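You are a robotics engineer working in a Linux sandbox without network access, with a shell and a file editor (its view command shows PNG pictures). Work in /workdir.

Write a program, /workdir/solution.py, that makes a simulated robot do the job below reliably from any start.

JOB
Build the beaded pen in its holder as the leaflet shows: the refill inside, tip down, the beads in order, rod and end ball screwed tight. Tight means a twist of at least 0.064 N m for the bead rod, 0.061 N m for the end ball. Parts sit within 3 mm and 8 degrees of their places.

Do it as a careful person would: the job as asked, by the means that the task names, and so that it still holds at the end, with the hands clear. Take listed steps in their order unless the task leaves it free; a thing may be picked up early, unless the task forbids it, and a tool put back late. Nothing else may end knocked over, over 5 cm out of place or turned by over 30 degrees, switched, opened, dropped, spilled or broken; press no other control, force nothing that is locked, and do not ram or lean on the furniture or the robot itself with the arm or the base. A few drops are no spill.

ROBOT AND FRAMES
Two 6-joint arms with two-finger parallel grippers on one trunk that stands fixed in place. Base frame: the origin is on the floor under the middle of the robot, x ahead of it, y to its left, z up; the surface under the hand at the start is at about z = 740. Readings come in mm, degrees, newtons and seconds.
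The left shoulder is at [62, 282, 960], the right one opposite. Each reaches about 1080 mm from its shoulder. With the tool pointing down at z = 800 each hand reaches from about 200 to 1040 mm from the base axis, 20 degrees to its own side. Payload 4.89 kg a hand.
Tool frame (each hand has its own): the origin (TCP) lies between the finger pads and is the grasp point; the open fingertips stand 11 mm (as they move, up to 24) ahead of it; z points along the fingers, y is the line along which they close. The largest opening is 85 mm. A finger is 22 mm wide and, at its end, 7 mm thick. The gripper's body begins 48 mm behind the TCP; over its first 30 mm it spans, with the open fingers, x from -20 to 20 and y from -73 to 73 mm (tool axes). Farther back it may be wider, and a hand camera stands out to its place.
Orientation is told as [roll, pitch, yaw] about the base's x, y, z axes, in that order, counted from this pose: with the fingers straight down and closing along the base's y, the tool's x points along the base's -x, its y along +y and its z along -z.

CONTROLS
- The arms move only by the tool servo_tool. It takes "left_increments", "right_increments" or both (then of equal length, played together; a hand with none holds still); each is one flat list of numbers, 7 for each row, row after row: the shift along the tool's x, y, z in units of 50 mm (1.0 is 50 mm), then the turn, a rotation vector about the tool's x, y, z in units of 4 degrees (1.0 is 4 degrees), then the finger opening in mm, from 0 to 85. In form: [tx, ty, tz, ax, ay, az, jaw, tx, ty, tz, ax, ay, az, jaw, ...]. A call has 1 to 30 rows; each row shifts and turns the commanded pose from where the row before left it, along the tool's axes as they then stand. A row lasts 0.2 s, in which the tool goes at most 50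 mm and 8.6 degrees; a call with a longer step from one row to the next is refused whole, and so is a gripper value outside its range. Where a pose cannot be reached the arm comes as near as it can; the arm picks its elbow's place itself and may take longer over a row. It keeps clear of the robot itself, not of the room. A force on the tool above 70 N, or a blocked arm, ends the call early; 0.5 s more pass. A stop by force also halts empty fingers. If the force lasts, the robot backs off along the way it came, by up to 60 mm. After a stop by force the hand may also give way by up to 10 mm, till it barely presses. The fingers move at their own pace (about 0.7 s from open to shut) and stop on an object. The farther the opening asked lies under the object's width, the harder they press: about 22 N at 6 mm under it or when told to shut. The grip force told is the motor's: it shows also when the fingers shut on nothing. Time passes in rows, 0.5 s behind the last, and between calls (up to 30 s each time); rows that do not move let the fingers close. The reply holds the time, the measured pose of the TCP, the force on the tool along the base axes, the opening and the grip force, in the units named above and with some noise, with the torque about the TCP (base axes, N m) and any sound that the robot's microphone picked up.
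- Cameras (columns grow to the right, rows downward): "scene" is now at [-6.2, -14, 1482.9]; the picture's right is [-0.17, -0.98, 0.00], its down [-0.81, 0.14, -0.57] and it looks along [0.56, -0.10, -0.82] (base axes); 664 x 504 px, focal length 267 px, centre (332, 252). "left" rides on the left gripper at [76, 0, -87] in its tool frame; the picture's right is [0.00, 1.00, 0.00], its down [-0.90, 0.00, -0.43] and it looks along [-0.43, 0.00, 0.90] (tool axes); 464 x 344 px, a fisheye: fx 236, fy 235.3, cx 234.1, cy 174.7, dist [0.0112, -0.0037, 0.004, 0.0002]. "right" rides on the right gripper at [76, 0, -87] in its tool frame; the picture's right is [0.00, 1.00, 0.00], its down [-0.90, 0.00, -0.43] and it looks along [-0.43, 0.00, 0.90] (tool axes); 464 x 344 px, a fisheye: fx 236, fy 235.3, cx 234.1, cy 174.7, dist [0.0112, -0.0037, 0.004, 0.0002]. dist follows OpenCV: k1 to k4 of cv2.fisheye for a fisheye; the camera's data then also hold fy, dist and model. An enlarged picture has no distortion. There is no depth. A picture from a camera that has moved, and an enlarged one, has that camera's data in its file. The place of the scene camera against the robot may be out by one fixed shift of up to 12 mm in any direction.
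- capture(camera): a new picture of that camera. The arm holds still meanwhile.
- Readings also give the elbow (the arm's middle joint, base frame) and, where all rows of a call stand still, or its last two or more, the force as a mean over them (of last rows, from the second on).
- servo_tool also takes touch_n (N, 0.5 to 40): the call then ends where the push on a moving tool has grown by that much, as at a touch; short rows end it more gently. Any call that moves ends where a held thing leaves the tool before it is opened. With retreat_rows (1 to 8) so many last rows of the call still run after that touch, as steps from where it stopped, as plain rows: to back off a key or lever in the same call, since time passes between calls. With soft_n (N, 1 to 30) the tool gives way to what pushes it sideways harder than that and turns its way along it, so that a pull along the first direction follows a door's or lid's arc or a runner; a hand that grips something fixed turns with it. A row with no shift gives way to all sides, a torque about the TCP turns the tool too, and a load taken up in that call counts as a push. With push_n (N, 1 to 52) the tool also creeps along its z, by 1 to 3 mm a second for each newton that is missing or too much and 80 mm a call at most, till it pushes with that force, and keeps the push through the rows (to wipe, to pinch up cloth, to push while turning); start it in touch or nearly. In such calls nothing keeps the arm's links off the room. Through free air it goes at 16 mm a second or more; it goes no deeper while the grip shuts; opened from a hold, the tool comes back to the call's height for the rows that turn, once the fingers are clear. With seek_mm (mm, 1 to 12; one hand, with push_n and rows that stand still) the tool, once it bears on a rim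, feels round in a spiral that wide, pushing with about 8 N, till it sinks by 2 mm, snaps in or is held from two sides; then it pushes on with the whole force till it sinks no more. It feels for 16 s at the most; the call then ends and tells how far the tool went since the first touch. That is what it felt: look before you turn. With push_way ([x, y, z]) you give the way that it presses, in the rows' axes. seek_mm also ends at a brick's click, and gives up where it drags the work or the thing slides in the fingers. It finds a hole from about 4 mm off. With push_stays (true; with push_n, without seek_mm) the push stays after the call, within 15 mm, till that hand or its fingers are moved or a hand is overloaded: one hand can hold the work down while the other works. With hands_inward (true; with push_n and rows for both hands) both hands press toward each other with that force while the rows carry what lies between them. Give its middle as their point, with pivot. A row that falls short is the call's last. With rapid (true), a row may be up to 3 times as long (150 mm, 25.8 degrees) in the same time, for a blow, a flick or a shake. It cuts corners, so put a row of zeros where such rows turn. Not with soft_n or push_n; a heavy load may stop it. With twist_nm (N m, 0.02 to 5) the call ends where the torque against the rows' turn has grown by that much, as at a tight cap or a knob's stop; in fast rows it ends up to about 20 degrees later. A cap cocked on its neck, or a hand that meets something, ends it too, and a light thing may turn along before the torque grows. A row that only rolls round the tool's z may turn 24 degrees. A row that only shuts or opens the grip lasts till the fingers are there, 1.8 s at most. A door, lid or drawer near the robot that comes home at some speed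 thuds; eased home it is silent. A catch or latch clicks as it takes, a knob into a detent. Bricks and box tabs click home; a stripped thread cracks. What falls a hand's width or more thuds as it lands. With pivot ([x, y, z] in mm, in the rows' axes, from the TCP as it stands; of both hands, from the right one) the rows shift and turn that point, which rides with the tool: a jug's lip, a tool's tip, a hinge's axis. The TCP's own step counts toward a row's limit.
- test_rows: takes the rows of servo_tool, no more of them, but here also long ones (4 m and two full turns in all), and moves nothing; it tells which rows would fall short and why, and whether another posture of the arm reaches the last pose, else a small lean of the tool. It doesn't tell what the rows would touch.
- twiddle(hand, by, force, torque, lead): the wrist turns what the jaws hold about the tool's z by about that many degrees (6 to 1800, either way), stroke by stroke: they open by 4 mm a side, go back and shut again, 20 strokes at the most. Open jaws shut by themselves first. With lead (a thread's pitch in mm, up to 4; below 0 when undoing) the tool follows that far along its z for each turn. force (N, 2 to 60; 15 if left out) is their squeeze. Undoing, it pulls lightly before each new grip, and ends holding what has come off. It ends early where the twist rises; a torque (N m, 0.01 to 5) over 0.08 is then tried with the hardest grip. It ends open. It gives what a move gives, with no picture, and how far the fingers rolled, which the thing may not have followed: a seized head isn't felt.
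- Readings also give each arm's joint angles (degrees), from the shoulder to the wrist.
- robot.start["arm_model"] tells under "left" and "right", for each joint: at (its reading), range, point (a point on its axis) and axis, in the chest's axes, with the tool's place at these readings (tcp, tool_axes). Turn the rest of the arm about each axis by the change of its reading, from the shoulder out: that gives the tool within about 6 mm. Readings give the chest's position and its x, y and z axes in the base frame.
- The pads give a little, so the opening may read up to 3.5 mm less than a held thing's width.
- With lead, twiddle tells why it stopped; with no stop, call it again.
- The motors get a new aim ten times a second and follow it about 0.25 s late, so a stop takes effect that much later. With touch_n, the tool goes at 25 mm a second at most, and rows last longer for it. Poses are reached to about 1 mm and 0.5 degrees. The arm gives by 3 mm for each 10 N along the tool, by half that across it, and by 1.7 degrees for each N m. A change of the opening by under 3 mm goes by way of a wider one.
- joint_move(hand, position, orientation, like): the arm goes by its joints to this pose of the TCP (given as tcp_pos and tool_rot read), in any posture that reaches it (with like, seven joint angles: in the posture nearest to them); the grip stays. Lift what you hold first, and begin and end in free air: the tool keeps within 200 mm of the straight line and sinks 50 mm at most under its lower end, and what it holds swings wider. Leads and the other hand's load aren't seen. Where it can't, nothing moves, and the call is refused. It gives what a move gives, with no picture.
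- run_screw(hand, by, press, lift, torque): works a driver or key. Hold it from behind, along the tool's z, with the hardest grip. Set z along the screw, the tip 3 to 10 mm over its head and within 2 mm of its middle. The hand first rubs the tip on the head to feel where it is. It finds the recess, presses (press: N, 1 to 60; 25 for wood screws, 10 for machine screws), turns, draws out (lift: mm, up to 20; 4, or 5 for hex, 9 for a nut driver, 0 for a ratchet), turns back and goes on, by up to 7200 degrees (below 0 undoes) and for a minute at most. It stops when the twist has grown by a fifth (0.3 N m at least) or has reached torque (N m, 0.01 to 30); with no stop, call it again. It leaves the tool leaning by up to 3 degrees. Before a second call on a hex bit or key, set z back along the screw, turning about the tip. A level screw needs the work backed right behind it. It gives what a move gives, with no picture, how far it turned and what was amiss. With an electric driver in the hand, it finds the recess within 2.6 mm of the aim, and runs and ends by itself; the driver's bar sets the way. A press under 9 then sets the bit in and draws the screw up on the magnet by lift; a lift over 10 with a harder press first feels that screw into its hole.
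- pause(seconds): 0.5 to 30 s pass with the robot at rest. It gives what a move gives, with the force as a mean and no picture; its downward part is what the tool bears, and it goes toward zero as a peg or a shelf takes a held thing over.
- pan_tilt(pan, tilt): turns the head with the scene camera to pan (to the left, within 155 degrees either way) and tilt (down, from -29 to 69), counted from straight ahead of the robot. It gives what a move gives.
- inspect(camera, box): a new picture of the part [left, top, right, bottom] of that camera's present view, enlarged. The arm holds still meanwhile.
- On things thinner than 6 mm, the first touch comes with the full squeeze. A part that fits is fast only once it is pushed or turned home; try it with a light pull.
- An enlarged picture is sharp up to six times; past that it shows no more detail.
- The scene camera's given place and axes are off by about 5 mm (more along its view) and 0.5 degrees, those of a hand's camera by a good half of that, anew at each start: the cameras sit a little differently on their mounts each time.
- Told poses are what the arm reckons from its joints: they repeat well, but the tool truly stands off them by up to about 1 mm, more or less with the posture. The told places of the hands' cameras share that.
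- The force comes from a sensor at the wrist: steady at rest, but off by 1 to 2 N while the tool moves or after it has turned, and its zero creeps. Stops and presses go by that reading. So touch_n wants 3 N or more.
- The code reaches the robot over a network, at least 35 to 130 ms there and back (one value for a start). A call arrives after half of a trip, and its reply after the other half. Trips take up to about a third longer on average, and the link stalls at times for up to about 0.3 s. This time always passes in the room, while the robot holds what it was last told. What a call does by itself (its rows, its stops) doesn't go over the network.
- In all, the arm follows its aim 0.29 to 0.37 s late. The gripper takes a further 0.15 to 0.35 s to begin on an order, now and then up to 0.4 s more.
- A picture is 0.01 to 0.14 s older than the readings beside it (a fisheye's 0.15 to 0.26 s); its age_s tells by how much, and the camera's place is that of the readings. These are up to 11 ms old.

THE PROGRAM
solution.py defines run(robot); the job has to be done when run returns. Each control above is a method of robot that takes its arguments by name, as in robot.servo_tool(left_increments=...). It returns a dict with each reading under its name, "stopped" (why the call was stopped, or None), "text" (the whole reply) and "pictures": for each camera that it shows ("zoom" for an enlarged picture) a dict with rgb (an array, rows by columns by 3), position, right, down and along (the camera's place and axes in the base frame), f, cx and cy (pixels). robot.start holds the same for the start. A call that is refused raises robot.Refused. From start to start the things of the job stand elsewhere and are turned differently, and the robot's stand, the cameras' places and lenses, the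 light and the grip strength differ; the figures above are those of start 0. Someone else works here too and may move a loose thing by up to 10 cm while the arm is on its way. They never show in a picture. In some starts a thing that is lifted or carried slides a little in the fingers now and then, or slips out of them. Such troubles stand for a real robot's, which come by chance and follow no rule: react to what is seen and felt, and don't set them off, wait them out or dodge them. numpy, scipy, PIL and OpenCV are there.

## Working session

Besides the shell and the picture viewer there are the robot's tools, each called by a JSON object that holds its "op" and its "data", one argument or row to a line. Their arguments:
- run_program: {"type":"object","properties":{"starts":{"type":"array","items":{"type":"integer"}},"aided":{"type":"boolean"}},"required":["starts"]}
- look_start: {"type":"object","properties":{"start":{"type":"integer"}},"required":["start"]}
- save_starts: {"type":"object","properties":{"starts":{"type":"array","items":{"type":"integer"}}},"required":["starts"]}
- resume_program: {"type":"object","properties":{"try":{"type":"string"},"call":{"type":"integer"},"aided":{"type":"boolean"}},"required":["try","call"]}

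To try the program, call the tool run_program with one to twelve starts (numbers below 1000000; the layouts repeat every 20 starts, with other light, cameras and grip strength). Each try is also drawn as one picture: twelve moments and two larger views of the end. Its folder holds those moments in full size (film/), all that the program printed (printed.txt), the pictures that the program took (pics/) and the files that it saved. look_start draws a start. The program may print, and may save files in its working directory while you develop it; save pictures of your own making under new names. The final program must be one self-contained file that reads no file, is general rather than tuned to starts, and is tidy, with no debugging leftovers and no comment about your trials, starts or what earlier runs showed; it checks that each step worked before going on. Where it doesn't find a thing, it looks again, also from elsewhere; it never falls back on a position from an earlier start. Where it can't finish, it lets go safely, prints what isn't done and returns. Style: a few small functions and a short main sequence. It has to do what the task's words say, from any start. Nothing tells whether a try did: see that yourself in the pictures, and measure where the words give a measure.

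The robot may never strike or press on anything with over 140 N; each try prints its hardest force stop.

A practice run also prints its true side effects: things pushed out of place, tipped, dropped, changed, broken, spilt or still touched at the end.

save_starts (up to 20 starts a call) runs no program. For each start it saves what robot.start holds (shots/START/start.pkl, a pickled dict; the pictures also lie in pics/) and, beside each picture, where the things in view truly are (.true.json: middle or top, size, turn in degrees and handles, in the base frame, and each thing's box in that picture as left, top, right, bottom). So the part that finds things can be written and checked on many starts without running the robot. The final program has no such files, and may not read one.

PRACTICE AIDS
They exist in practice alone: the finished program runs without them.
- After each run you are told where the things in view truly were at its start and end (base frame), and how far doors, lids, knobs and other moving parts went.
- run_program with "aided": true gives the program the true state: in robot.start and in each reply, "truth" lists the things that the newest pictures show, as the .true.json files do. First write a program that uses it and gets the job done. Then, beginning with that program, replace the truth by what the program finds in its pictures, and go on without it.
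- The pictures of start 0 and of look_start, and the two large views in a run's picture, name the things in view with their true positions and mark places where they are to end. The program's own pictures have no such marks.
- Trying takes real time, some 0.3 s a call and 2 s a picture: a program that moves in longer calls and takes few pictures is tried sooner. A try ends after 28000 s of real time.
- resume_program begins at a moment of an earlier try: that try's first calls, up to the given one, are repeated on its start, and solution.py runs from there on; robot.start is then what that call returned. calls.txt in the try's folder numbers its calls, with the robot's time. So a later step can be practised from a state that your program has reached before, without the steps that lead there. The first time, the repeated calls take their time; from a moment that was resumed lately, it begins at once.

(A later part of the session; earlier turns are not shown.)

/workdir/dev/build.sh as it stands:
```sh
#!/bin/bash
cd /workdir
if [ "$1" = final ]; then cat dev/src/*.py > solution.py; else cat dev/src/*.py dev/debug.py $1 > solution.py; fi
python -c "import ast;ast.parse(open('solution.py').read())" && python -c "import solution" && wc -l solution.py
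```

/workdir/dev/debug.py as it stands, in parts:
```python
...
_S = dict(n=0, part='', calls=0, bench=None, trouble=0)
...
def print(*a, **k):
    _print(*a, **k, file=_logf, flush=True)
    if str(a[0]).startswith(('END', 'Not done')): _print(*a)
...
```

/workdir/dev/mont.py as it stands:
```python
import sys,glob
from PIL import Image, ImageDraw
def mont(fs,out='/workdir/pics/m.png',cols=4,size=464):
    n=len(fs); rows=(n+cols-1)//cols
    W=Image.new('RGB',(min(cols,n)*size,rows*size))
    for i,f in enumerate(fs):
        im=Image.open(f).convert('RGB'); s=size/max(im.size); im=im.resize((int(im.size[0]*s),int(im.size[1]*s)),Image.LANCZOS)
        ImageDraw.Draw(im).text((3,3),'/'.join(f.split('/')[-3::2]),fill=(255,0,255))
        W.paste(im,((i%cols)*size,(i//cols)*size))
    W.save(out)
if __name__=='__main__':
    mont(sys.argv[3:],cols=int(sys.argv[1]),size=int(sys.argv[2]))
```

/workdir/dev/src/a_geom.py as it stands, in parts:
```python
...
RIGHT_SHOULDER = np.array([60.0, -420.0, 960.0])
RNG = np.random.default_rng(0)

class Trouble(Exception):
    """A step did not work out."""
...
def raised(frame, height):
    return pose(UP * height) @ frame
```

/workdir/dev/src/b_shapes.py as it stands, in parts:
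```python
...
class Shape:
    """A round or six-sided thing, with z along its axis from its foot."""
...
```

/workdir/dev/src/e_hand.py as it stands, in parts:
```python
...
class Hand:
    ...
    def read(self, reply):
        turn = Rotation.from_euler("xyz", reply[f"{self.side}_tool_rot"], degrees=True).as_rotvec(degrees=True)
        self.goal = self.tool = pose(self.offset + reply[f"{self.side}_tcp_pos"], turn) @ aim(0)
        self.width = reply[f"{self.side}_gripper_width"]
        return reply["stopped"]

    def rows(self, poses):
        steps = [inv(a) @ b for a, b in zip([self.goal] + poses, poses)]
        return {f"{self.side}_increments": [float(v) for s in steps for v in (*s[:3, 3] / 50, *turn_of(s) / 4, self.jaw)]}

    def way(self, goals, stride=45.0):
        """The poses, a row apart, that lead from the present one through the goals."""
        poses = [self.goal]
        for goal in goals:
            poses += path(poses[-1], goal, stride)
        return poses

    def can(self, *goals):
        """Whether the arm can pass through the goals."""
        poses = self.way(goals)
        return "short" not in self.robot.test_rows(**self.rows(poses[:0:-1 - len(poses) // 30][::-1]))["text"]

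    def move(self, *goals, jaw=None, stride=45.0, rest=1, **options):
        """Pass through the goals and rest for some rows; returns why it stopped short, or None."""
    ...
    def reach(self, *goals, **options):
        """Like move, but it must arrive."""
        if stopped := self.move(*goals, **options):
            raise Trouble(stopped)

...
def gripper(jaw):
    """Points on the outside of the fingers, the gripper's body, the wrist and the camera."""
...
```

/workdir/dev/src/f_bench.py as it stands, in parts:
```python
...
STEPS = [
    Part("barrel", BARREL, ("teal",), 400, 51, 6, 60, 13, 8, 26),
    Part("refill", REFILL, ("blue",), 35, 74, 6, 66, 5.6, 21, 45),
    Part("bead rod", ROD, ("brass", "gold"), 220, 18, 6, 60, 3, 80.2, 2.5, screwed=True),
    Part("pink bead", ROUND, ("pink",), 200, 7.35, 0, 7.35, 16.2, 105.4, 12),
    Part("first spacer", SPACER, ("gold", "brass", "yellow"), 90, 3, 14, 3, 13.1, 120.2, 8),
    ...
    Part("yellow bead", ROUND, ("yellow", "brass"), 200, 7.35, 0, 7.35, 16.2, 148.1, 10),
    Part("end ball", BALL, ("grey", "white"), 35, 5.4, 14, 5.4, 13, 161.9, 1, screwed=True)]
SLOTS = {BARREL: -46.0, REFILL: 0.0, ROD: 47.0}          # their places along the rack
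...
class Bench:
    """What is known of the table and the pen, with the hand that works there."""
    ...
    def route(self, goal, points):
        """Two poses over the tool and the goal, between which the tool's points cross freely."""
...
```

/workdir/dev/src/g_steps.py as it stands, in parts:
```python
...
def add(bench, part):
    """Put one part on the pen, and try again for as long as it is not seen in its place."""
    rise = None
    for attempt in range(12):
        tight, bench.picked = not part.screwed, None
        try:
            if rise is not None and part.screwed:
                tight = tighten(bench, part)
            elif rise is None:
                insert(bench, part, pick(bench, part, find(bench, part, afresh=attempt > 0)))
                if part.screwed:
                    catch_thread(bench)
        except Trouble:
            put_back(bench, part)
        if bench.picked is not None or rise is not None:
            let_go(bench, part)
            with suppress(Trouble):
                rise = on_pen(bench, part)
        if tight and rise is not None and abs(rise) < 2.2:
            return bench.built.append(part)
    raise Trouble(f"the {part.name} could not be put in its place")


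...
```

```bash
cd /workdir && for d in runs/022_start* runs/019_start{30,37,22}; do echo -n "$d: "; grep -v cannot $d/log.txt | awk '/insert bead rod/{f=1} f&&/TOUCH/{t=$0} f&&/ tool /{print t; print $0; exit}' | sed -E 's/ +/ /g' | cut -c1-200 | tr '\n' ' '; grep "RISE bead rod" $d/log.txt | tr '\n' ' '; echo; done
```

```text
runs/022_start21:  ! 141 TOUCH [] [503.47 78.81 835.86] F [0.3, 0.4, 0.8] w 2.8  tool [441.98 46.4 812.66] yaw 26 tilt 12 w 2.8 held [ 3.61 0. 21.88] [ 1. -0. -0.05] foot [-84.03 90.89 61.31]     RISE bead rod None lean 1.0      RISE bead rod 3.44 lean 1.0      RISE bead rod 0.31 lean 0.1  
runs/022_start23:   REACH stopped in row 1 (right hand): the held thing left the tool; the commanded pose is now the measured one goal [483.36 -35.24 939.83] yaw 55 tool [484.48 -35.27 868.13] yaw 54 [28.8, 21.0, 0.0, 1     RISE bead rod None lean 0.4      RISE bead rod 2.76 lean 0.6      RISE bead rod 0.14 lean 0.2  
runs/022_start24:  ! 108 TOUCH [] [562.51 113.57 898.98] F [0.0, -0.2, 1.1] w 2.8  tool [562.51 113.57 898.98] yaw 97 tilt 1 w 2.8 held [ 0.43 -0.72 17.86] [-0.01 -0.01 -1. ] foot [-0.36 -0.21 82.23]     RISE bead rod 2.59 lean 1.0      RISE bead rod 0.06 lean 0.1  
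runs/022_start26:  ! 130 TOUCH [] [478.33 80.3 900.94] F [-0.2, -0.9, 1.8] w 2.7  tool [478.33 80.3 900.94] yaw 35 tilt 2 w 2.7 held [ 0.14 -0.09 17.26] [-0.04 -0. -1. ] foot [ 0.06 0.8 83.78]     RISE bead rod 3.02 lean 0.3      RISE bead rod 0.66 lean 0.2  
runs/022_start27:  ! 109 TOUCH [] [705.55 41.78 900.71] F [-0.1, 0.0, 1.0] w 2.8  tool [705.55 41.78 900.71] yaw 98 tilt 1 w 2.8 held [-0.23 0.71 17.78] [ 0. 0. -1.] foot [ 0.01 -0.68 83.27]     RISE bead rod 2.92 lean 1.2      RISE bead rod 0.22 lean 0.3  
runs/022_start28:  ! 109 TOUCH [] [601.84 -64.21 899.27] F [-0.3, 0.6, -0.2] w 2.8  tool [601.84 -64.21 899.27] yaw 82 tilt 0 w 2.8 held [-0.2 0.02 16.69] [-0. -0.01 -1. ] foot [ 0.05 -0.38 83.23]     RISE bead rod 3.3 lean 0.3      RISE bead rod 0.77 lean 0.2  
runs/022_start29:  ! 108 TOUCH [] [562.39 184.59 898.34] F [0.2, 0.4, 0.4] w 2.8  tool [562.39 184.59 898.34] yaw 83 tilt 1 w 2.8 held [-0.43 -0.11 15.42] [-0.02 -0.01 -1. ] foot [ 0. 0.57 83.75]     RISE bead rod 2.98 lean 0.2      RISE bead rod 0.29 lean 0.1  
runs/022_start31:  ! 160 TOUCH [] [477.58 81.36 900.74] F [0.3, 0.2, 1.3] w 2.9  tool [477.58 81.36 900.74] yaw 39 tilt 1 w 2.9 held [ 0.08 0.28 18.45] [-0. 0. -1.] foot [-0.15 0.02 83.03]     RISE bead rod 2.43 lean 0.2      RISE bead rod -0.36 lean 0.1  
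runs/022_start33:  ! 114 TOUCH [] [ 479.87 -269.42 898.84] F [-0.1, 0.3, -0.1] w 2.7  tool [ 479.87 -269.42 898.84] yaw 49 tilt 1 w 2.7 held [ 0.31 0.03 16.54] [-0.01 0. -1. ] foot [ 0.51 -0.21 82.59]     RISE bead rod 2.79 lean 0.5      RISE bead rod 0.08 lean 0.1  
runs/022_start35: 
runs/019_start30:  ! 103 TOUCH [] [564.77 113.41 899.6 ] F [0.5, 0.2, 1.2] w 2.7  tool [564.77 113.41 899.6 ] yaw 93 tilt 1 w 2.7 held [ 0.27 0.12 17.27] [ 0. -0. -1.] foot [ 0.06 0.49 82.84]     RISE bead rod 2.5 lean 0.1      RISE bead rod -0.36 lean 0.1  
runs/019_start37:  ! 129 TOUCH [] [567.15 114.07 900.24] F [-1.3, -0.1, 1.6] w 2.9  tool [567.15 114.07 900.24] yaw 83 tilt 1 w 2.9 held [ 0.7 0.26 16.88] [-0.03 0. -1. ] foot [ 0.35 -0.06 83.87]     RISE bead rod 3.29 lean 0.4      RISE bead rod 0.42 lean 0.2  
runs/019_start22:  ! 104 TOUCH [] [599.44 147.88 899.34] F [-0.1, 0.4, 1.2] w 2.8  tool [599.44 147.88 899.34] yaw 78 tilt 1 w 2.8 held [-0.63 0.05 16.74] [-0.02 -0. -1. ] foot [-0.53 -0.35 83.35]     RISE bead rod 2.72 lean 0.8      RISE bead rod 0.25 lean 0.2  
```

```bash
cd /workdir && for s in 31; do grep -v "cannot" runs/022_start$s/log.txt | cut -c1-200 | awk '/add barrel/,/add refill/' | head -60; done; for s in 28; do grep -v "cannot" runs/022_start$s/log.txt | cut -c1-200 | awk '/add pink/,/pick pink/' | head -60; done;  for s in 23; do grep -v "cannot" runs/022_start$s/log.txt | cut -c1-200 | awk '/add yellow/,/pick yellow/' | head -60;  grep -v "cannot" runs/022_start$s/log.txt | cut -c1-200 | awk '/add refill/,/add pink/' | head -90; done
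```

```text
[35] add barrel
[35] find barrel
  TROUBLE in find barrel [35]: it is not to be seen
[35] put_back barrel
[35] find barrel
[35] survey barrel
    survey 36 wood [ 0.11 -0.38  5.38]
    fit53 examine m=0.46 at [ 241.81 -352.99  740.13] tilt 90.2 d [ 7.2  -0.09 -5.63] [ 1.1 11.1 10. ]
    fit54 examine m=0.46 at [ 241.82 -352.38  740.08] tilt 90.0 d [ 7.21  0.52 -5.69] [-1.  11.  -9.9]
  TROUBLE in find barrel [79]: it is not to be seen
[79] put_back barrel
[79] find barrel
[79] survey barrel
    survey 58 wood [ 0.15 -0.49  5.18]
    fit59 examine m=0.85 at [392.51 169.38 796.34] tilt 0.1 d [-1.1   4.48  0.08] [ -0.1  -0.1 -14.7]
    fit60 examine m=0.65 at [392.97 169.   796.39] tilt 1.4 d [-0.64  4.1   0.12] [-1.  -0.9 17.6]
    fit61 examine m=0.86 at [392.53 169.35 796.32] tilt 0.2 d [-1.08  4.45  0.06] [-0.2 -0.1  4.6]
    tint barrel True [-0.42  0.2 ] [-0.78  0.26]
[91] pick barrel
    fit62 pick m=0.83 at [392.91 169.71 805.32] tilt 0.2 d [0.39 0.34 0.  ] [-0. -0.  0.]
    tool [392.86 169.27 867.4 ] yaw 15 tilt 0 w 12.8 held [-0.67  0.   17.37] [ 0.01  0.   -1.  ] foot [-30.15 119.05  50.76]
[97] insert barrel
    fit63 measure_held m=0.70 at [477.62  80.54 870.51] tilt 0.7 d [ 0.07  0.25 -0.22] [-0.4  0.4 -0.9]
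    ! 103 TOUCH [] [478.25  80.86 851.37] F [-1.0, 0.3, -0.8] w 12.8
[103] rock barrel
    rocked [478.15  80.66 830.97] [-2.4, -0.7, 1.4] 12.8
    tool [478.15  80.66 830.97] yaw -2 tilt 0 w 12.8 held [-0.59  0.25 17.16] [-0. -0. -1.] foot [ 0.12  0.22 14.55]
[106] on_pen barrel
    fit64 on_pen m=0.89 at [477.9   80.61 807.34] tilt 0.2 d [-0.46  0.14 -0.92] [-0.1  0.2  0. ]
    tint barrel True [-0.59  0.26] [-0.8   0.21]
    fit65 measure_mouth m=0.89 at [477.87  80.65 825.77] tilt 0.4 d [-0.08  0.    0.1 ] [-0. -0.  0.]
    RISE barrel 0.08 lean 0.5 
[114] add refill
[132] add pink bead
[132] find pink bead
    fit58 examine m=0.47 at [ 519.91 -215.87  747.6 ] tilt 0.0 d [-1.97 -0.03  0.9 ] [0. 0. 0.]
  TROUBLE in find pink bead [138]: it is not to be seen
[138] put_back pink bead
[138] find pink bead
[138] survey pink bead
    survey 59 wood [ 0.15 -0.36  5.29]
    fit60 examine m=0.92 at [ 523.21 -279.43  746.6 ] tilt 0.0 d [-2.79  0.82 -0.1 ] [0. 0. 0.]
    tint pink bead True [0.36 0.52] [0.36 0.47]
    bore [ 0.01 -0.01  1.  ] 1.73
    fit61 examine m=0.91 at [ 523.23 -279.41  746.56] tilt 0.5 d [ 0.01  0.02 -0.04] [-0.  -0.7  0.1]
[149] pick pink bead
[291] add yellow bead
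[291] find yellow bead
  TROUBLE in find yellow bead [310]: it is not to be seen
[310] put_back yellow bead
[310] find yellow bead
[310] survey yellow bead
    survey 90 wood [ 0.16 -0.34  5.33]
    fit91 examine m=0.98 at [561.83 122.81 746.34] tilt 0.0 d [-0.01 -0.81 -0.61] [0. 0. 0.]
    tint yellow bead True [ 0.06 -1.13] [ 0.11 -1.08]
    bore [-0.   -0.02  1.  ] 1.77
    fit92 examine m=0.97 at [561.87 122.82 746.24] tilt 0.8 d [ 0.04  0.01 -0.1 ] [-1.  -0.7  0.2]
[321] pick yellow bead
[64] add refill
[64] find refill
    fit43 examine m=0.92 at [449.76  -3.3  819.93] tilt 2.0 d [-0.57 -1.94  0.33] [-0.2  2.  -0. ]
    tint refill True [-0.31  0.81] [-0.23  0.7 ]
[71] pick refill
    fit44 pick m=0.89 at [449.48  -3.69 811.93] tilt 2.0 d [ 0.   -0.36  0.  ] [0. 0. 0.]
    tool [449.02  -4.66 873.7 ] yaw 57 tilt 0 w 0.0 held [-1.01  0.   17.16] [-0.02 -0.03 -1.  ] foot [-169.04  -39.     50.93]
[77] insert refill
    ! 79 stopped in row 1 (right hand): the held thing left the tool; the commanded pose is now the measured one [] [449.52  -4.56 874.6 ] F [0.8, 0.5, -1.1] w 0.0
    REACH stopped in row 1 (right hand): the held thing left the tool; the commanded pose is now the measured one goal [448.62  -4.26 934.1 ] yaw 57 tool [449.52  -4.56 874.6 ] yaw 57 [33.4, 20.0, 0.0
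  TROUBLE in insert refill [79]: stopped in row 1 (right hand): the held thing left the tool; the commanded pose is now the measured one
[79] put_back refill
[81] on_pen refill
    fit45 on_pen m=0.25 at [600.02  76.45 824.51] tilt 0.3 d [-0.55 -0.62 -3.09] [0.  0.2 0. ]
    RISE refill None lean 0.3 
[87] find refill
[87] survey refill
    survey 46 wood [ 0.16 -0.35  5.37]
    fit47 examine m=0.87 at [444.86   0.1  819.53] tilt 5.1 d [-0.46 -1.91 -0.07] [-4.2 -2.9 -0. ]
    tint refill True [-0.34  0.86] [-0.13  0.59]
[98] pick refill
    fit48 pick m=0.85 at [445.43  -0.71 811.56] tilt 5.1 d [ 0.16 -0.23  0.  ] [ 0. -0. -0.]
    tool [445.09  -0.52 873.5 ] yaw 125 tilt 0 w 5.6 held [ 0.22  0.   17.54] [-0.09  0.01 -1.  ] foot [-168.27  -40.94   50.58]
[104] insert refill
    fit49 measure_held m=0.69 at [600.09  77.25 908.78] tilt 0.3 d [-0.42 -0.02  0.55] [-0.4  0.  -0. ]
    fit50 measure_mouth m=0.82 at [600.64  76.97 826.  ] tilt 0.3 d [ 0.06 -0.1   0.01] [-0. -0.  0.]
    tool [599.99  75.82 853.19] yaw 58 tilt 5 w 5.6 held [-0.2  -0.02 18.09] [-0.09 -0.   -1.  ] foot [ 0.47  0.22 29.59]
[112] on_pen refill
    fit51 on_pen m=0.95 at [600.2   77.12 826.82] tilt 0.2 d [-0.43  0.14 -0.77] [0.3 0.3 0. ]
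    tint refill True [-0.3   0.82] [-0.15  0.61]
    fit52 measure_mouth m=0.79 at [600.45  77.05 826.34] tilt 0.5 d [ 0.13 -0.    0.34] [ 0. -0. -0.]
    RISE refill 0.23 lean 0.4 
[118] add bead rod
[118] find bead rod
    fit53 examine m=0.79 at [483.39 -35.1  763.83] tilt 0.1 d [0.27 0.42 0.24] [ 0.1 -0.  -0. ]
    tint bead rod True [ 0.17 -0.67] [ 0.17 -0.64]
[124] pick bead rod
    fit54 pick m=0.77 at [483.36 -35.24 805.83] tilt 0.1 d [-0.02 -0.09  0.  ] [ 0. -0. -0.]
    tool [483.68 -35.17 867.43] yaw 55 tilt 0 w 0.0 held [ 0.09  0.   16.9 ] [ 0. -0. -1.] foot [-141.83  -78.36   50.95]
[130] insert bead rod
    ! 132 stopped in row 1 (right hand): the held thing left the tool; the commanded pose is now the measured one [] [484.48 -35.27 868.13] F [1.2, -0.1, 0.1] w 0.0
    REACH stopped in row 1 (right hand): the held thing left the tool; the commanded pose is now the measured one goal [483.36 -35.24 939.83] yaw 55 tool [484.48 -35.27 868.13] yaw 54 [28.8, 21.0, 0.0
  TROUBLE in insert bead rod [132]: stopped in row 1 (right hand): the held thing left the tool; the commanded pose is now the measured one
[132] put_back bead rod
[134] on_pen bead rod
    fit55 on_pen m=0.17 at [597.79  82.14 882.5 ] tilt 1.4 d [-2.41  4.85  1.7 ] [-1.  -0.3  0. ]
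    RISE bead rod None lean 0.4 
[140] find bead rod
[140] survey bead rod
    survey 56 wood [ 0.18 -0.36  5.06]
    fit57 examine m=0.79 at [483.   -35.36 763.8 ] tilt 0.1 d [-0.13  0.16  0.2 ] [ 0.  -0.1  0. ]
    tint bead rod True [ 0.15 -0.64] [ 0.13 -0.63]
[151] pick bead rod
    fit58 pick m=0.74 at [482.76 -35.5  805.8 ] tilt 0.1 d [-0.17 -0.11  0.  ] [-0.  0.  0.]
    tool [482.84 -35.88 866.97] yaw 59 tilt 0 w 2.8 held [-0.01  0.   16.37] [-0.  0. -1.] foot [-142.6   -78.74   51.02]
[157] insert bead rod
    fit59 measure_held m=0.68 at [600.65  77.6  914.07] tilt 0.4 d [-0.12 -0.01  0.23] [-0.2  0.1  0. ]
    fit60 measure_mouth m=0.85 at [600.31  77.27 825.99] tilt 0.4 d [-0.15  0.23  0.  ] [0. 0. 0.]
    ! 163 TOUCH [] [600.17  77.39 899.17] F [-0.5, -0.2, 0.8] w 2.8
    tool [600.17  77.39 899.17] yaw 98 tilt 0 w 2.8 held [-0.13 -0.01 16.6 ] [-0. -0. -1.] foot [ 0.09 -0.14 82.98]
[163] catch_thread bead rod
[166] on_pen bead rod
    fit61 on_pen m=0.74 at [599.85  77.66 882.56] tilt 0.7 d [-0.07 -0.08  1.77] [-0. -0.  0.]
    tint bead rod True [ 0.14 -0.59] [ 0.16 -0.74]
    RISE bead rod 2.76 lean 0.6 
[173] tighten bead rod
    ! 177 the twist at the wrist rose to the torque asked for ['fingers rolled: 914.0', 'strokes: 7'] [600.41  77.12 862.37] F [-1.3, 1.8, 4.8] w 22.0
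    tight True
[179] on_pen bead rod
    fit62 on_pen m=0.73 at [600.16  76.75 879.93] tilt 0.1 d [ 0.3  -0.93 -0.85] [ 0.6  0.5 -0. ]
    tint bead rod True [ 0.15 -0.63] [ 0.15 -0.71]
    RISE bead rod 0.14 lean 0.2 
[186] add pink bead
```

```bash
cd /workdir && ls runs/022_start31/*survey* runs/022_start31/pics | head -40; python dev/mont.py 3 520 runs/022_start31/fit035_survey.png runs/022_start31/fit036_survey.png runs/022_start31/fit058_survey.png $(ls runs/022_start31/pics/*zoom*.png | sed -n '13,15p')
```

```text
runs/022_start31/fit001_survey.png
runs/022_start31/fit035_survey.png
runs/022_start31/fit036_survey.png
runs/022_start31/fit058_survey.png

runs/022_start31/pics:
000_left.json
000_left.png
000_right.json
000_right.png
000_scene.json
000_scene.png
004_zoom.json
004_zoom.png
005_zoom.json
005_zoom.png
006_zoom.json
006_zoom.png
007_zoom.json
007_zoom.png
010_zoom.json
010_zoom.png
014_zoom.json
014_zoom.png
018_zoom.json
018_zoom.png
021_zoom.json
021_zoom.png
025_zoom.json
025_zoom.png
028_zoom.json
028_zoom.png
032_zoom.json
032_zoom.png
035_zoom.json
035_zoom.png
039_zoom.json
039_zoom.png
040_zoom.json
040_zoom.png
```

View /workdir/pics/m.png

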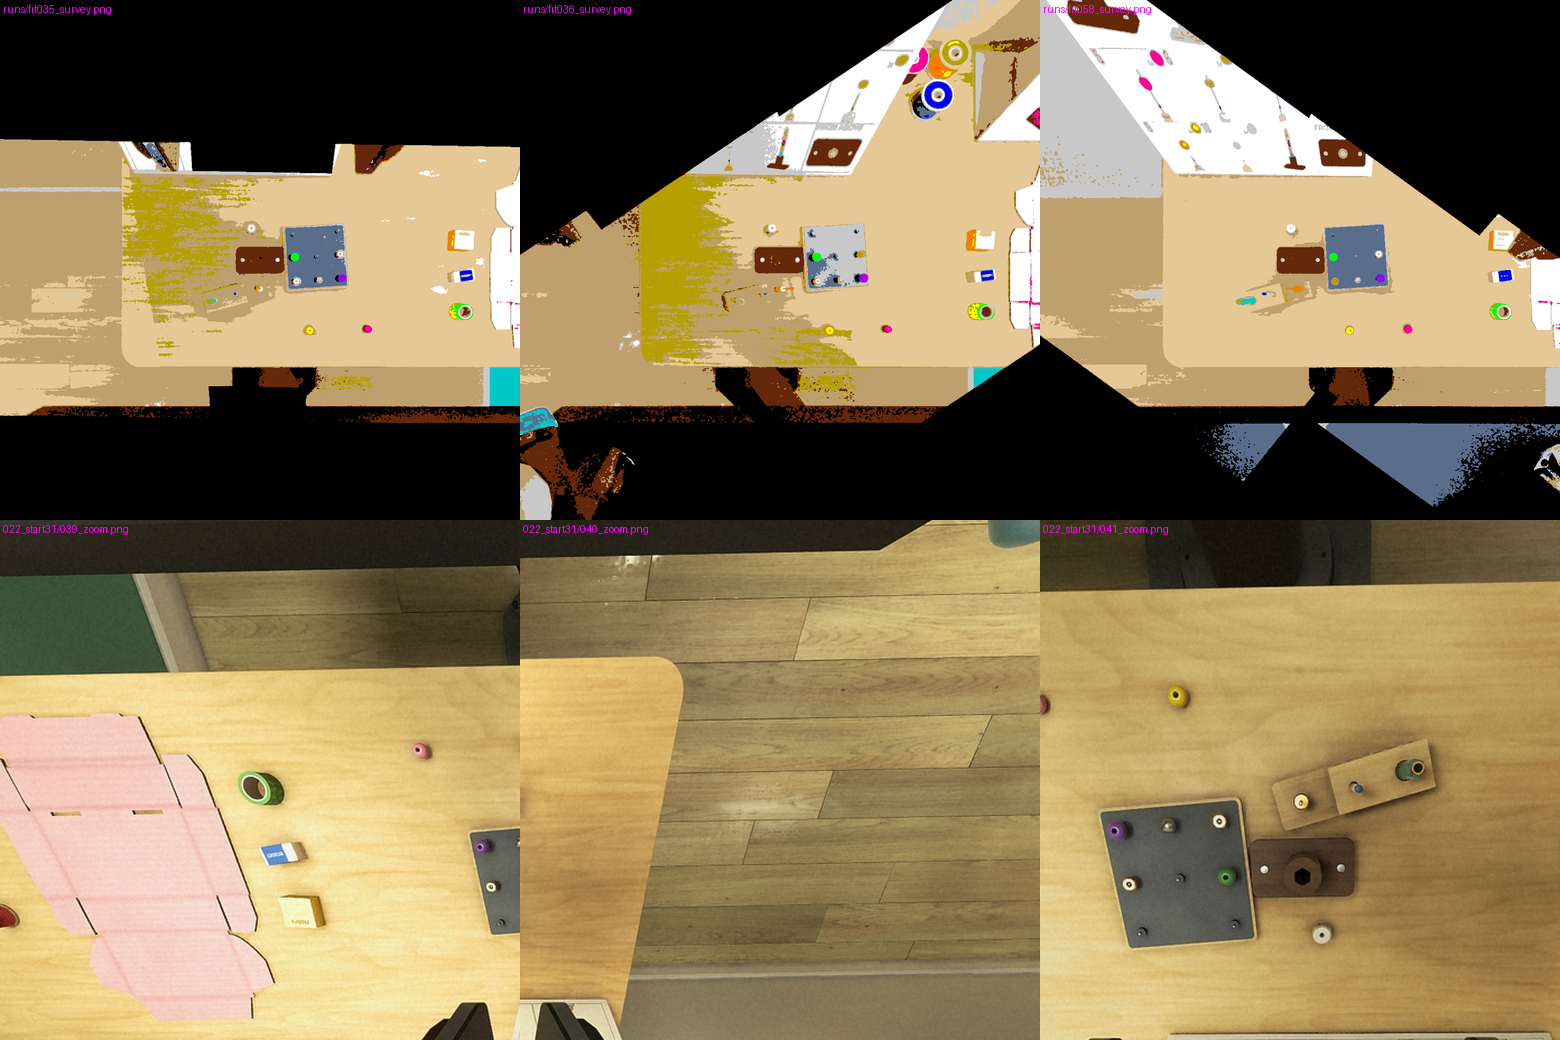

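```bash
cd /workdir && for d in runs/022_start*; do echo -n "$d: "; grep -v cannot $d/log.txt | awk '/insert end ball/{f=1} f&&/ tool /{print $0; exit}' | sed -E 's/ +/ /g' | cut -c1-200 | tr '\n' ' '; grep "RISE end" $d/log.txt | tr '\n' ' '; echo; done; for d in runs/022_start*; do echo -n "$d: "; grep -v cannot $d/log.txt | awk '/insert barrel/{f=1} f&&/rocked/{r=r+1} f&&/ tool /{print "rock", r, $0; exit}' | sed -E 's/ +/ /g' | cut -c1-200 | tr '\n' ' '; grep "RISE barrel" $d/log.txt | tr '\n' ' '; echo; done; cat dev/ed.py dev/only1.py
```

```text
runs/022_start21:  tool [600.39 6.96 926.68] yaw 77 tilt 1 w 12.5 held [-1.42 -0.14 17.93] [-0. 0.01 -1. ] foot [ 0.2 -0.02 163.52]     RISE end ball 2.24 lean 1.3      RISE end ball -0.07 lean 1.0  
runs/022_start23:  tool [601.52 76.16 927.1 ] yaw 98 tilt 0 w 12.8 held [-0.74 -0.02 18.82] [ 0. -0. -1.] foot [ 0.27 -0.12 163.28]     RISE end ball 2.11 lean 0.2      RISE end ball -0.17 lean 0.1  
runs/022_start24:  tool [565.41 112.15 925.51] yaw 97 tilt 1 w 12.7 held [-0.65 -0.57 17.81] [-0.01 0. -1. ] foot [ 0.66 -0.15 163.38]     RISE end ball 2.23 lean 0.3      RISE end ball -0.62 lean 0.1  
runs/022_start26:  tool [478.2 80.3 927.77] yaw 35 tilt 0 w 12.9 held [-1.06 -0.14 18.59] [ 0. 0. -1.] foot [ 0.98 0.21 163.86]     RISE end ball 2.81 lean 0.1      RISE end ball -0.06 lean 0.2  
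runs/022_start27:  tool [706.6 40.63 926.53] yaw 98 tilt 0 w 12.8 held [-1.39 0.32 18.51] [ 0. -0. -1.] foot [ 0.05 -0.28 162.96]     RISE end ball 2.47 lean 0.4      RISE end ball 0.06 lean 0.3  
runs/022_start28:  tool [601.44 -65.18 925.94] yaw 82 tilt 0 w 12.8 held [-1.09 0.54 17.04] [-0. 0. -1.] foot [ -0.44 0.08 164.15]     RISE end ball 2.31 lean 0.3      RISE end ball 0.05 lean 0.2  
runs/022_start29:  tool [563.58 182. 927.07] yaw 83 tilt 0 w 12.8 held [-1.09 0.07 18.6 ] [-0.01 -0. -1. ] foot [ 0.02 -0.61 163.89]     RISE end ball 1.91 lean 0.4      RISE end ball -0.62 lean 0.1  
runs/022_start31:  tool [476.88 79.91 925.6 ] yaw 39 tilt 0 w 12.8 held [-1.55 0.27 17.98] [ 0. 0. -1.] foot [ 0.24 0.22 162.95]     RISE end ball 1.88 lean 0.2      RISE end ball -0.97 lean 0.1  
runs/022_start33:  tool [ 477.19 -267.83 926.36] yaw 49 tilt 1 w 12.9 held [-2.04 0.23 17.68] [ 0. -0. -1.] foot [ 0.1 0.48 163.59]     RISE end ball 2.15 lean 1.0      RISE end ball -1.08 lean 0.9  
runs/022_start35: 
runs/022_start21: rock tool [599.74 5.45 825.64] yaw 45 tilt 1 w 13.2 held [ 0.27 -0.11 17.6 ] [-0.01 0. -1. ] foot [-0.22 0.18 8.19]     RISE barrel 0.64 lean 0.4  
runs/022_start23: rock 1 tool [600.99 77.18 824.98] yaw 44 tilt 0 w 12.8 held [ 0.85 0.22 17.06] [-0.01 -0.01 -1. ] foot [-0.73 0.16 8.32]     RISE barrel 0.45 lean 0.3  
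runs/022_start24: rock tool [564.8 113.72 824.77] yaw 44 tilt 1 w 13.2 held [-0.03 -0.47 17.6 ] [-0.01 -0.01 -1. ] foot [-0.11 0.18 8.24]     RISE barrel 0.43 lean 0.3  
runs/022_start26: rock 1 tool [478. 79.1 833.74] yaw 1 tilt 1 w 12.9 held [-0.16 -0.12 16.59] [-0.01 0.01 -1. ] foot [-0.39 -0.17 17.24]     RISE barrel 0.72 lean 0.1  
runs/022_start27: rock tool [707.29 41.95 825.8 ] yaw 45 tilt 1 w 13.2 held [ 0.48 0.76 17.84] [-0.01 0.01 -1. ] foot [0.3 0.32 8.31]     RISE barrel 0.6 lean 0.3  
runs/022_start28: rock tool [601.73 -64.42 824.7 ] yaw 45 tilt 1 w 12.8 held [ 0.15 0.57 17.34] [-0.02 0. -1. ] foot [-0.03 0.23 8.02]     RISE barrel 0.7 lean 0.6  
runs/022_start29: rock tool [563.66 183.54 824.67] yaw 45 tilt 1 w 13.2 held [ 0.64 0.15 16.96] [-0.01 0. -1. ] foot [-0.06 -0.09 8.52]     RISE barrel 0.8 lean 0.2  
runs/022_start31: rock 1 tool [478.15 80.66 830.97] yaw -2 tilt 0 w 12.8 held [-0.59 0.25 17.16] [-0. -0. -1.] foot [ 0.12 0.22 14.55]     RISE barrel 0.08 lean 0.5  
runs/022_start33: rock tool [ 479.15 -269.63 824.77] yaw -0 tilt 1 w 13.3 held [ 0.11 0.17 17. ] [-0.02 -0. -1. ] foot [-0.1 -0.3 8.07]     RISE barrel 0.15 lean 0.3  
runs/022_start35: rock 1 tool [565.12 40.77 824.77] yaw 45 tilt 1 w 12.8 held [ 0.08 -0.01 16.78] [-0.01 0.01 -1. ] foot [-0.09 -0.11 8.25]     RISE barrel 0.51 lean 0.6  
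def sub(f,*pairs):
    p='/workdir/dev/src/'+f if '/' not in f else '/workdir/'+f;s=open(p).read()
    for a,b in zip(pairs[::2],pairs[1::2]):
        assert s.count(a)==1,(f,a,s.count(a));s=s.replace(a,b)
    open(p,'w').write(s)
def between(f,a,b,new):
    p='/workdir/dev/src/'+f;s=open(p).read();i=s.index(a);j=s.index(b,i+1) if b else len(s)
    open(p,'w').write(s[:i]+new+s[j:])
del STEPS[1:]
```

```bash
cd /workdir && grep -h "RISE" runs/022_start*/log.txt runs/019_start{30,37,22}/log.txt | grep -v None | sed -E 's/ lean.*//' | awk '{v=$NF; $NF=""; k=$0; if(!(k in mn)||v<mn[k])mn[k]=v; if(!(k in mx)||v>mx[k])mx[k]=v} END{for(k in mn)print k, mn[k], mx[k]}' | sort
cat > dev/drop.py <<'EOF'

# ==== DEV: deliberate drops
_rs = dict(rng=None, todo=None)
_go = Bench.go
def _dropgo(self, goals, jaw, above=0.0, load=()):
    name = _S['part']
    if _sys._getframe(1).f_code.co_name == 'insert' and name in _rs['todo']:
        _rs['todo'].remove(name); hand = self.hand
        goal = next(g for g in goals if hand.can(*self.route(raised(g, above), np.vstack([gripper(hand.width), *load])), g))
        up, over = self.route(raised(goal, above), np.vstack([gripper(hand.width), *load]))
        hand.reach(up, rest=0)
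        poses = hand.way([over, raised(goal, above)])[1:27]; poses += poses[-1:] * 4
        k = int(_rs['rng'].uniform(0, len(poses) - 3)); rows = hand.rows(poses)
        for i in range(k, len(poses)): rows['right_increments'][7 * i + 6] = hand.width + 6
        print(f'  DROP {name} at row {k} of {len(poses) - 4}', poses[min(k + 1, len(poses) - 1)][:3, 3])
        hand.read(self.robot.servo_tool(**rows)); hand.move(jaw=0, rest=4)
        raise Trouble('dropped on purpose')
    return _go(self, goals, jaw, above, load)
Bench.go = _dropgo
_add = add
def add(bench, part):
    try: return _add(bench, part)
    except Trouble as t:
        print('Not done (skipped):', part.name)
        if part.length > 20 or part.screwed: raise
        i = STEPS.index(part)
        for p in STEPS[i + 1:-1]: p.seat -= part.length
        part.seat -= part.length + 1
        bench.built.append(replace(part, shape=Shape([(0, 1), (1, 1)])))
_run2 = run
def run(robot):
    rng = _rs['rng'] = np.random.default_rng(int(abs(np.sum(robot.start['pictures']['scene']['rgb'].astype(int)))) + SALT)
    long = MODE == 'long' or (MODE == 'mix' and rng.random() < 0.35)
    _rs['todo'] = [p.name for p in (STEPS[:3] if long else STEPS[3:])]
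    if long: del STEPS[3:]
    _run2(robot)
EOF
cat > dev/tmp.py <<'EOF'
from dev.ed import *
sub('f_bench.py', '60, 3, 80.2, 2.5, screwed', '60, 3, 80.2, 1.5, screwed', '161.9, 1, screwed', '161.9, 2, screwed')
sub('g_steps.py', 'for attempt in range(12):', 'for attempt in range(ATTEMPTS):')
sub('a_geom.py', 'RNG = np.random', 'ATTEMPTS = 12                         # for each part\nRNG = np.random')
EOF
python -m dev.tmp; (cat dev/drop.py; echo "MODE, SALT, ATTEMPTS = 'mix', 0, 6") > dev/x.py; dev/build.sh dev/x.py
```

```text
RISE barrel  0.08 0.8
RISE bead rod  -0.36 3.44
RISE dotted bead  -0.92 0.08
RISE end ball  -1.11 3.01
RISE first spacer  -0.62 0.24
RISE pink bead  -0.34 0.71
RISE refill  -0.33 0.47
RISE second spacer  -0.71 0.42
RISE yellow bead  -1.08 -0.21
1163 solution.py
```

```bash
cd /workdir && (cat dev/drop.py; echo "MODE, SALT, ATTEMPTS = 'long', 0, 5") > dev/x.py; dev/build.sh dev/x.py
```

```text
1163 solution.py
```

{"op": "run_program", "data": {
  "starts": [5,12,14]
}}

```text
start 5: the program ran to its end; ended at 297 s after 178 calls; force stops 0; side effects: none; picture: runs/023_start5/film.png
truly, at the start (base frame, mm): pen barrel middle [444.0, 215.0, 785.0], turned -36.0 degrees; ink refill middle [481.0, 189.0, 785.0], turned -36.0 degrees; pink bead middle [503.0, 50.0, 747.0], turned -165.0 degrees; gold spacer middle [602.0, -51.0, 757.0], turned -51.0 degrees; dotted bead middle [586.0, 5.0, 748.0], turned -163.0 degrees; gold spacer middle [701.0, -92.0, 757.0], turned -51.0 degrees; yellow bead middle [583.0, 70.0, 747.0], turned -39.0 degrees; bead rod middle [518.0, 160.0, 790.0], turned -36.0 degrees; end ball middle [632.0, -88.0, 760.0], turned -51.0 degrees; pen parts rack middle [480.0, 188.0, 758.0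], turned -36.0 degrees; beaded pen leaflet middle [754.0, 263.0, 873.0], turned -36.0 degrees; purple bead middle [662.0, -124.0, 761.0], turned -51.0 degrees; green bead middle [641.0, -20.0, 761.0], turned -51.0 degrees; bead board middle [671.0, -56.0, 749.0], turned -51.0 degrees; green tape middle [858.0, -266.0, 749.0], turned -155.0 degrees
truly, at the end (base frame, mm): pen barrel middle [636.0, 112.0, 787.0], turned 16.0 degrees; ink refill middle [481.0, 189.0, 785.0], turned -36.0 degrees; pink bead middle [503.0, 50.0, 747.0], turned -165.0 degrees; gold spacer middle [602.0, -51.0, 757.0], turned -51.0 degrees; dotted bead middle [586.0, 5.0, 748.0], turned -163.0 degrees; gold spacer middle [701.0, -92.0, 757.0], turned -51.0 degrees; yellow bead middle [583.0, 70.0, 747.0], turned -39.0 degrees; bead rod middle [518.0, 160.0, 790.0], turned -36.0 degrees; end ball middle [632.0, -88.0, 760.0], turned -51.0 degrees; pen parts rack middle [480.0, 188.0, 758.0], turned -36.0 degrees; beaded pen leaflet middle [754.0, 263.0, 873.0], turned -36.0 degrees; green bead middle [641.0, -20.0, 761.0], turned -51.0 degrees; bead board middle [671.0, -56.0, 749.0], turned -51.0 degrees; purple bead middle [662.0, -124.0, 761.0], turned -51.0 degrees
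Not done (skipped): barrel
Not done: barrel, refill, bead rod - the barrel could not be put in its place
END built 0 troubles 5 calls 178 time 296.6 real 409 cpu 92

start 12: the program ran to its end; ended at 357 s after 223 calls; force stops 0; side effects: pen refill on the floor; picture: runs/023_start12/film.png
truly, at the start (base frame, mm): pen barrel middle [451.0, 25.0, 785.0], turned -36.0 degrees; ink refill middle [489.0, -1.0, 785.0], turned -36.0 degrees; pink bead middle [422.0, -21.0, 747.0], turned -83.0 degrees; gold spacer middle [544.0, -243.0, 757.0], turned -36.0 degrees; dotted bead middle [653.0, -38.0, 748.0], turned 140.0 degrees; gold spacer middle [650.0, -258.0, 757.0], turned -36.0 degrees; yellow bead middle [479.0, -181.0, 747.0], turned 73.0 degrees; bead rod middle [526.0, -29.0, 790.0], turned -36.0 degrees; end ball middle [582.0, -270.0, 760.0], turned -36.0 degrees; beaded pen leaflet middle [729.0, 123.0, 873.0], turned -54.0 degrees; purple bead middle [620.0, -298.0, 761.0], turned -36.0 degrees; bead board middle [612.0, -230.0, 749.0], turned -36.0 degrees; green bead middle [574.0, -202.0, 761.0], turned -36.0 degrees; green tape middle [823.0, -443.0, 749.0], turned -155.0 degrees; eraser middle [876.0, -390.0, 748.0], turned -37.0 degrees; pen parts rack middle [488.0, -1.0, 758.0], turned -36.0 degrees
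truly, at the end (base frame, mm): pen barrel middle [601.0, -64.0, 787.0], turned -165.0 degrees; ink refill middle [476.0, -497.0, 3.0], turned 49.0 degrees; pink bead middle [422.0, -21.0, 747.0], turned -83.0 degrees; gold spacer middle [544.0, -243.0, 757.0], turned -36.0 degrees; dotted bead middle [653.0, -38.0, 748.0], turned 140.0 degrees; gold spacer middle [650.0, -258.0, 757.0], turned -36.0 degrees; yellow bead middle [479.0, -181.0, 747.0], turned 73.0 degrees; bead rod middle [526.0, -29.0, 790.0], turned -35.0 degrees; end ball middle [582.0, -270.0, 760.0], turned -36.0 degrees; green bead middle [574.0, -202.0, 761.0], turned -36.0 degrees; bead board middle [612.0, -230.0, 749.0], turned -36.0 degrees; purple bead middle [620.0, -298.0, 761.0], turned -36.0 degrees; pen parts rack middle [488.0, -1.0, 758.0], turned -36.0 degrees; beaded pen leaflet middle [729.0, 123.0, 873.0], turned -54.0 degrees
truly, parts that move: club box left front ear turns from 90 (shut) to 0 (open) degrees: -0 at the start, -0 to -0 on the way, -0 at the end
Not done (skipped): refill
Not done: refill, bead rod - the refill could not be put in its place
END built 1 troubles 8 calls 223 time 356.6 real 501 cpu 90

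start 14: the program ran to its end; ended at 383 s after 205 calls; force stops 0; side effects: none; picture: runs/023_start14/film.png
truly, at the start (base frame, mm): pen barrel middle [409.0, 15.0, 785.0], turned -73.0 degrees; ink refill middle [423.0, -28.0, 785.0], turned -73.0 degrees; pink bead middle [742.0, -277.0, 747.0], turned 97.0 degrees; gold spacer middle [554.0, -187.0, 757.0], turned -35.0 degrees; dotted bead middle [624.0, 19.0, 748.0], turned 40.0 degrees; gold spacer middle [660.0, -201.0, 757.0], turned -35.0 degrees; yellow bead middle [803.0, -234.0, 747.0], turned 18.0 degrees; bead rod middle [435.0, -73.0, 790.0], turned -73.0 degrees; end ball middle [592.0, -214.0, 760.0], turned -35.0 degrees; beaded pen leaflet middle [708.0, 153.0, 873.0], turned -40.0 degrees; purple bead middle [631.0, -241.0, 761.0], turned -35.0 degrees; green tape middle [788.0, -407.0, 749.0], turned -155.0 degrees; bead board middle [621.0, -173.0, 749.0], turned -35.0 degrees; green bead middle [583.0, -146.0, 761.0], turned -35.0 degrees; pen parts rack middle [422.0, -28.0, 758.0], turned -73.0 degrees; eraser middle [841.0, -354.0, 748.0], turned -37.0 degrees
truly, at the end (base frame, mm): pen barrel middle [548.0, -27.0, 801.0], turned -106.0 degrees; ink refill middle [423.0, -28.0, 785.0], turned -73.0 degrees; pink bead middle [742.0, -277.0, 747.0], turned 97.0 degrees; gold spacer middle [554.0, -187.0, 757.0], turned -35.0 degrees; dotted bead middle [624.0, 19.0, 748.0], turned 40.0 degrees; gold spacer middle [660.0, -201.0, 757.0], turned -35.0 degrees; yellow bead middle [803.0, -234.0, 747.0], turned 18.0 degrees; bead rod middle [435.0, -73.0, 790.0], turned -73.0 degrees; end ball middle [592.0, -214.0, 760.0], turned -35.0 degrees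; pen parts rack middle [422.0, -28.0, 758.0], turned -73.0 degrees; beaded pen leaflet middle [708.0, 153.0, 873.0], turned -40.0 degrees; green bead middle [583.0, -146.0, 761.0], turned -35.0 degrees
truly, parts that move: club box left front ear turns from 90 (shut) to 0 (open) degrees: -0 at the start, -0 to -0 on the way, -0 at the end; club box inner wall turns from 90 (shut) to 0 (open) degrees: -0 at the start, -0 to -0 on the way, -0 at the end; club box wall top turns from 90 (shut) to 0 (open) degrees: -0 at the start, -0 to -0 on the way, -0 at the end; club box left side turns from 90 (shut) to 0 (open) degrees: 0 at the start, 0 to 0 on the way, 0 at the end; club box front wall turns from 90 (shut) to 0 (open) degrees: -0 at the start, -0 to -0 on the way, -0 at the end
Not done (skipped): barrel
Not done: barrel, refill, bead rod - the barrel could not be put in its place
END built 0 troubles 6 calls 205 time 382.8 real 545 cpu 143
```

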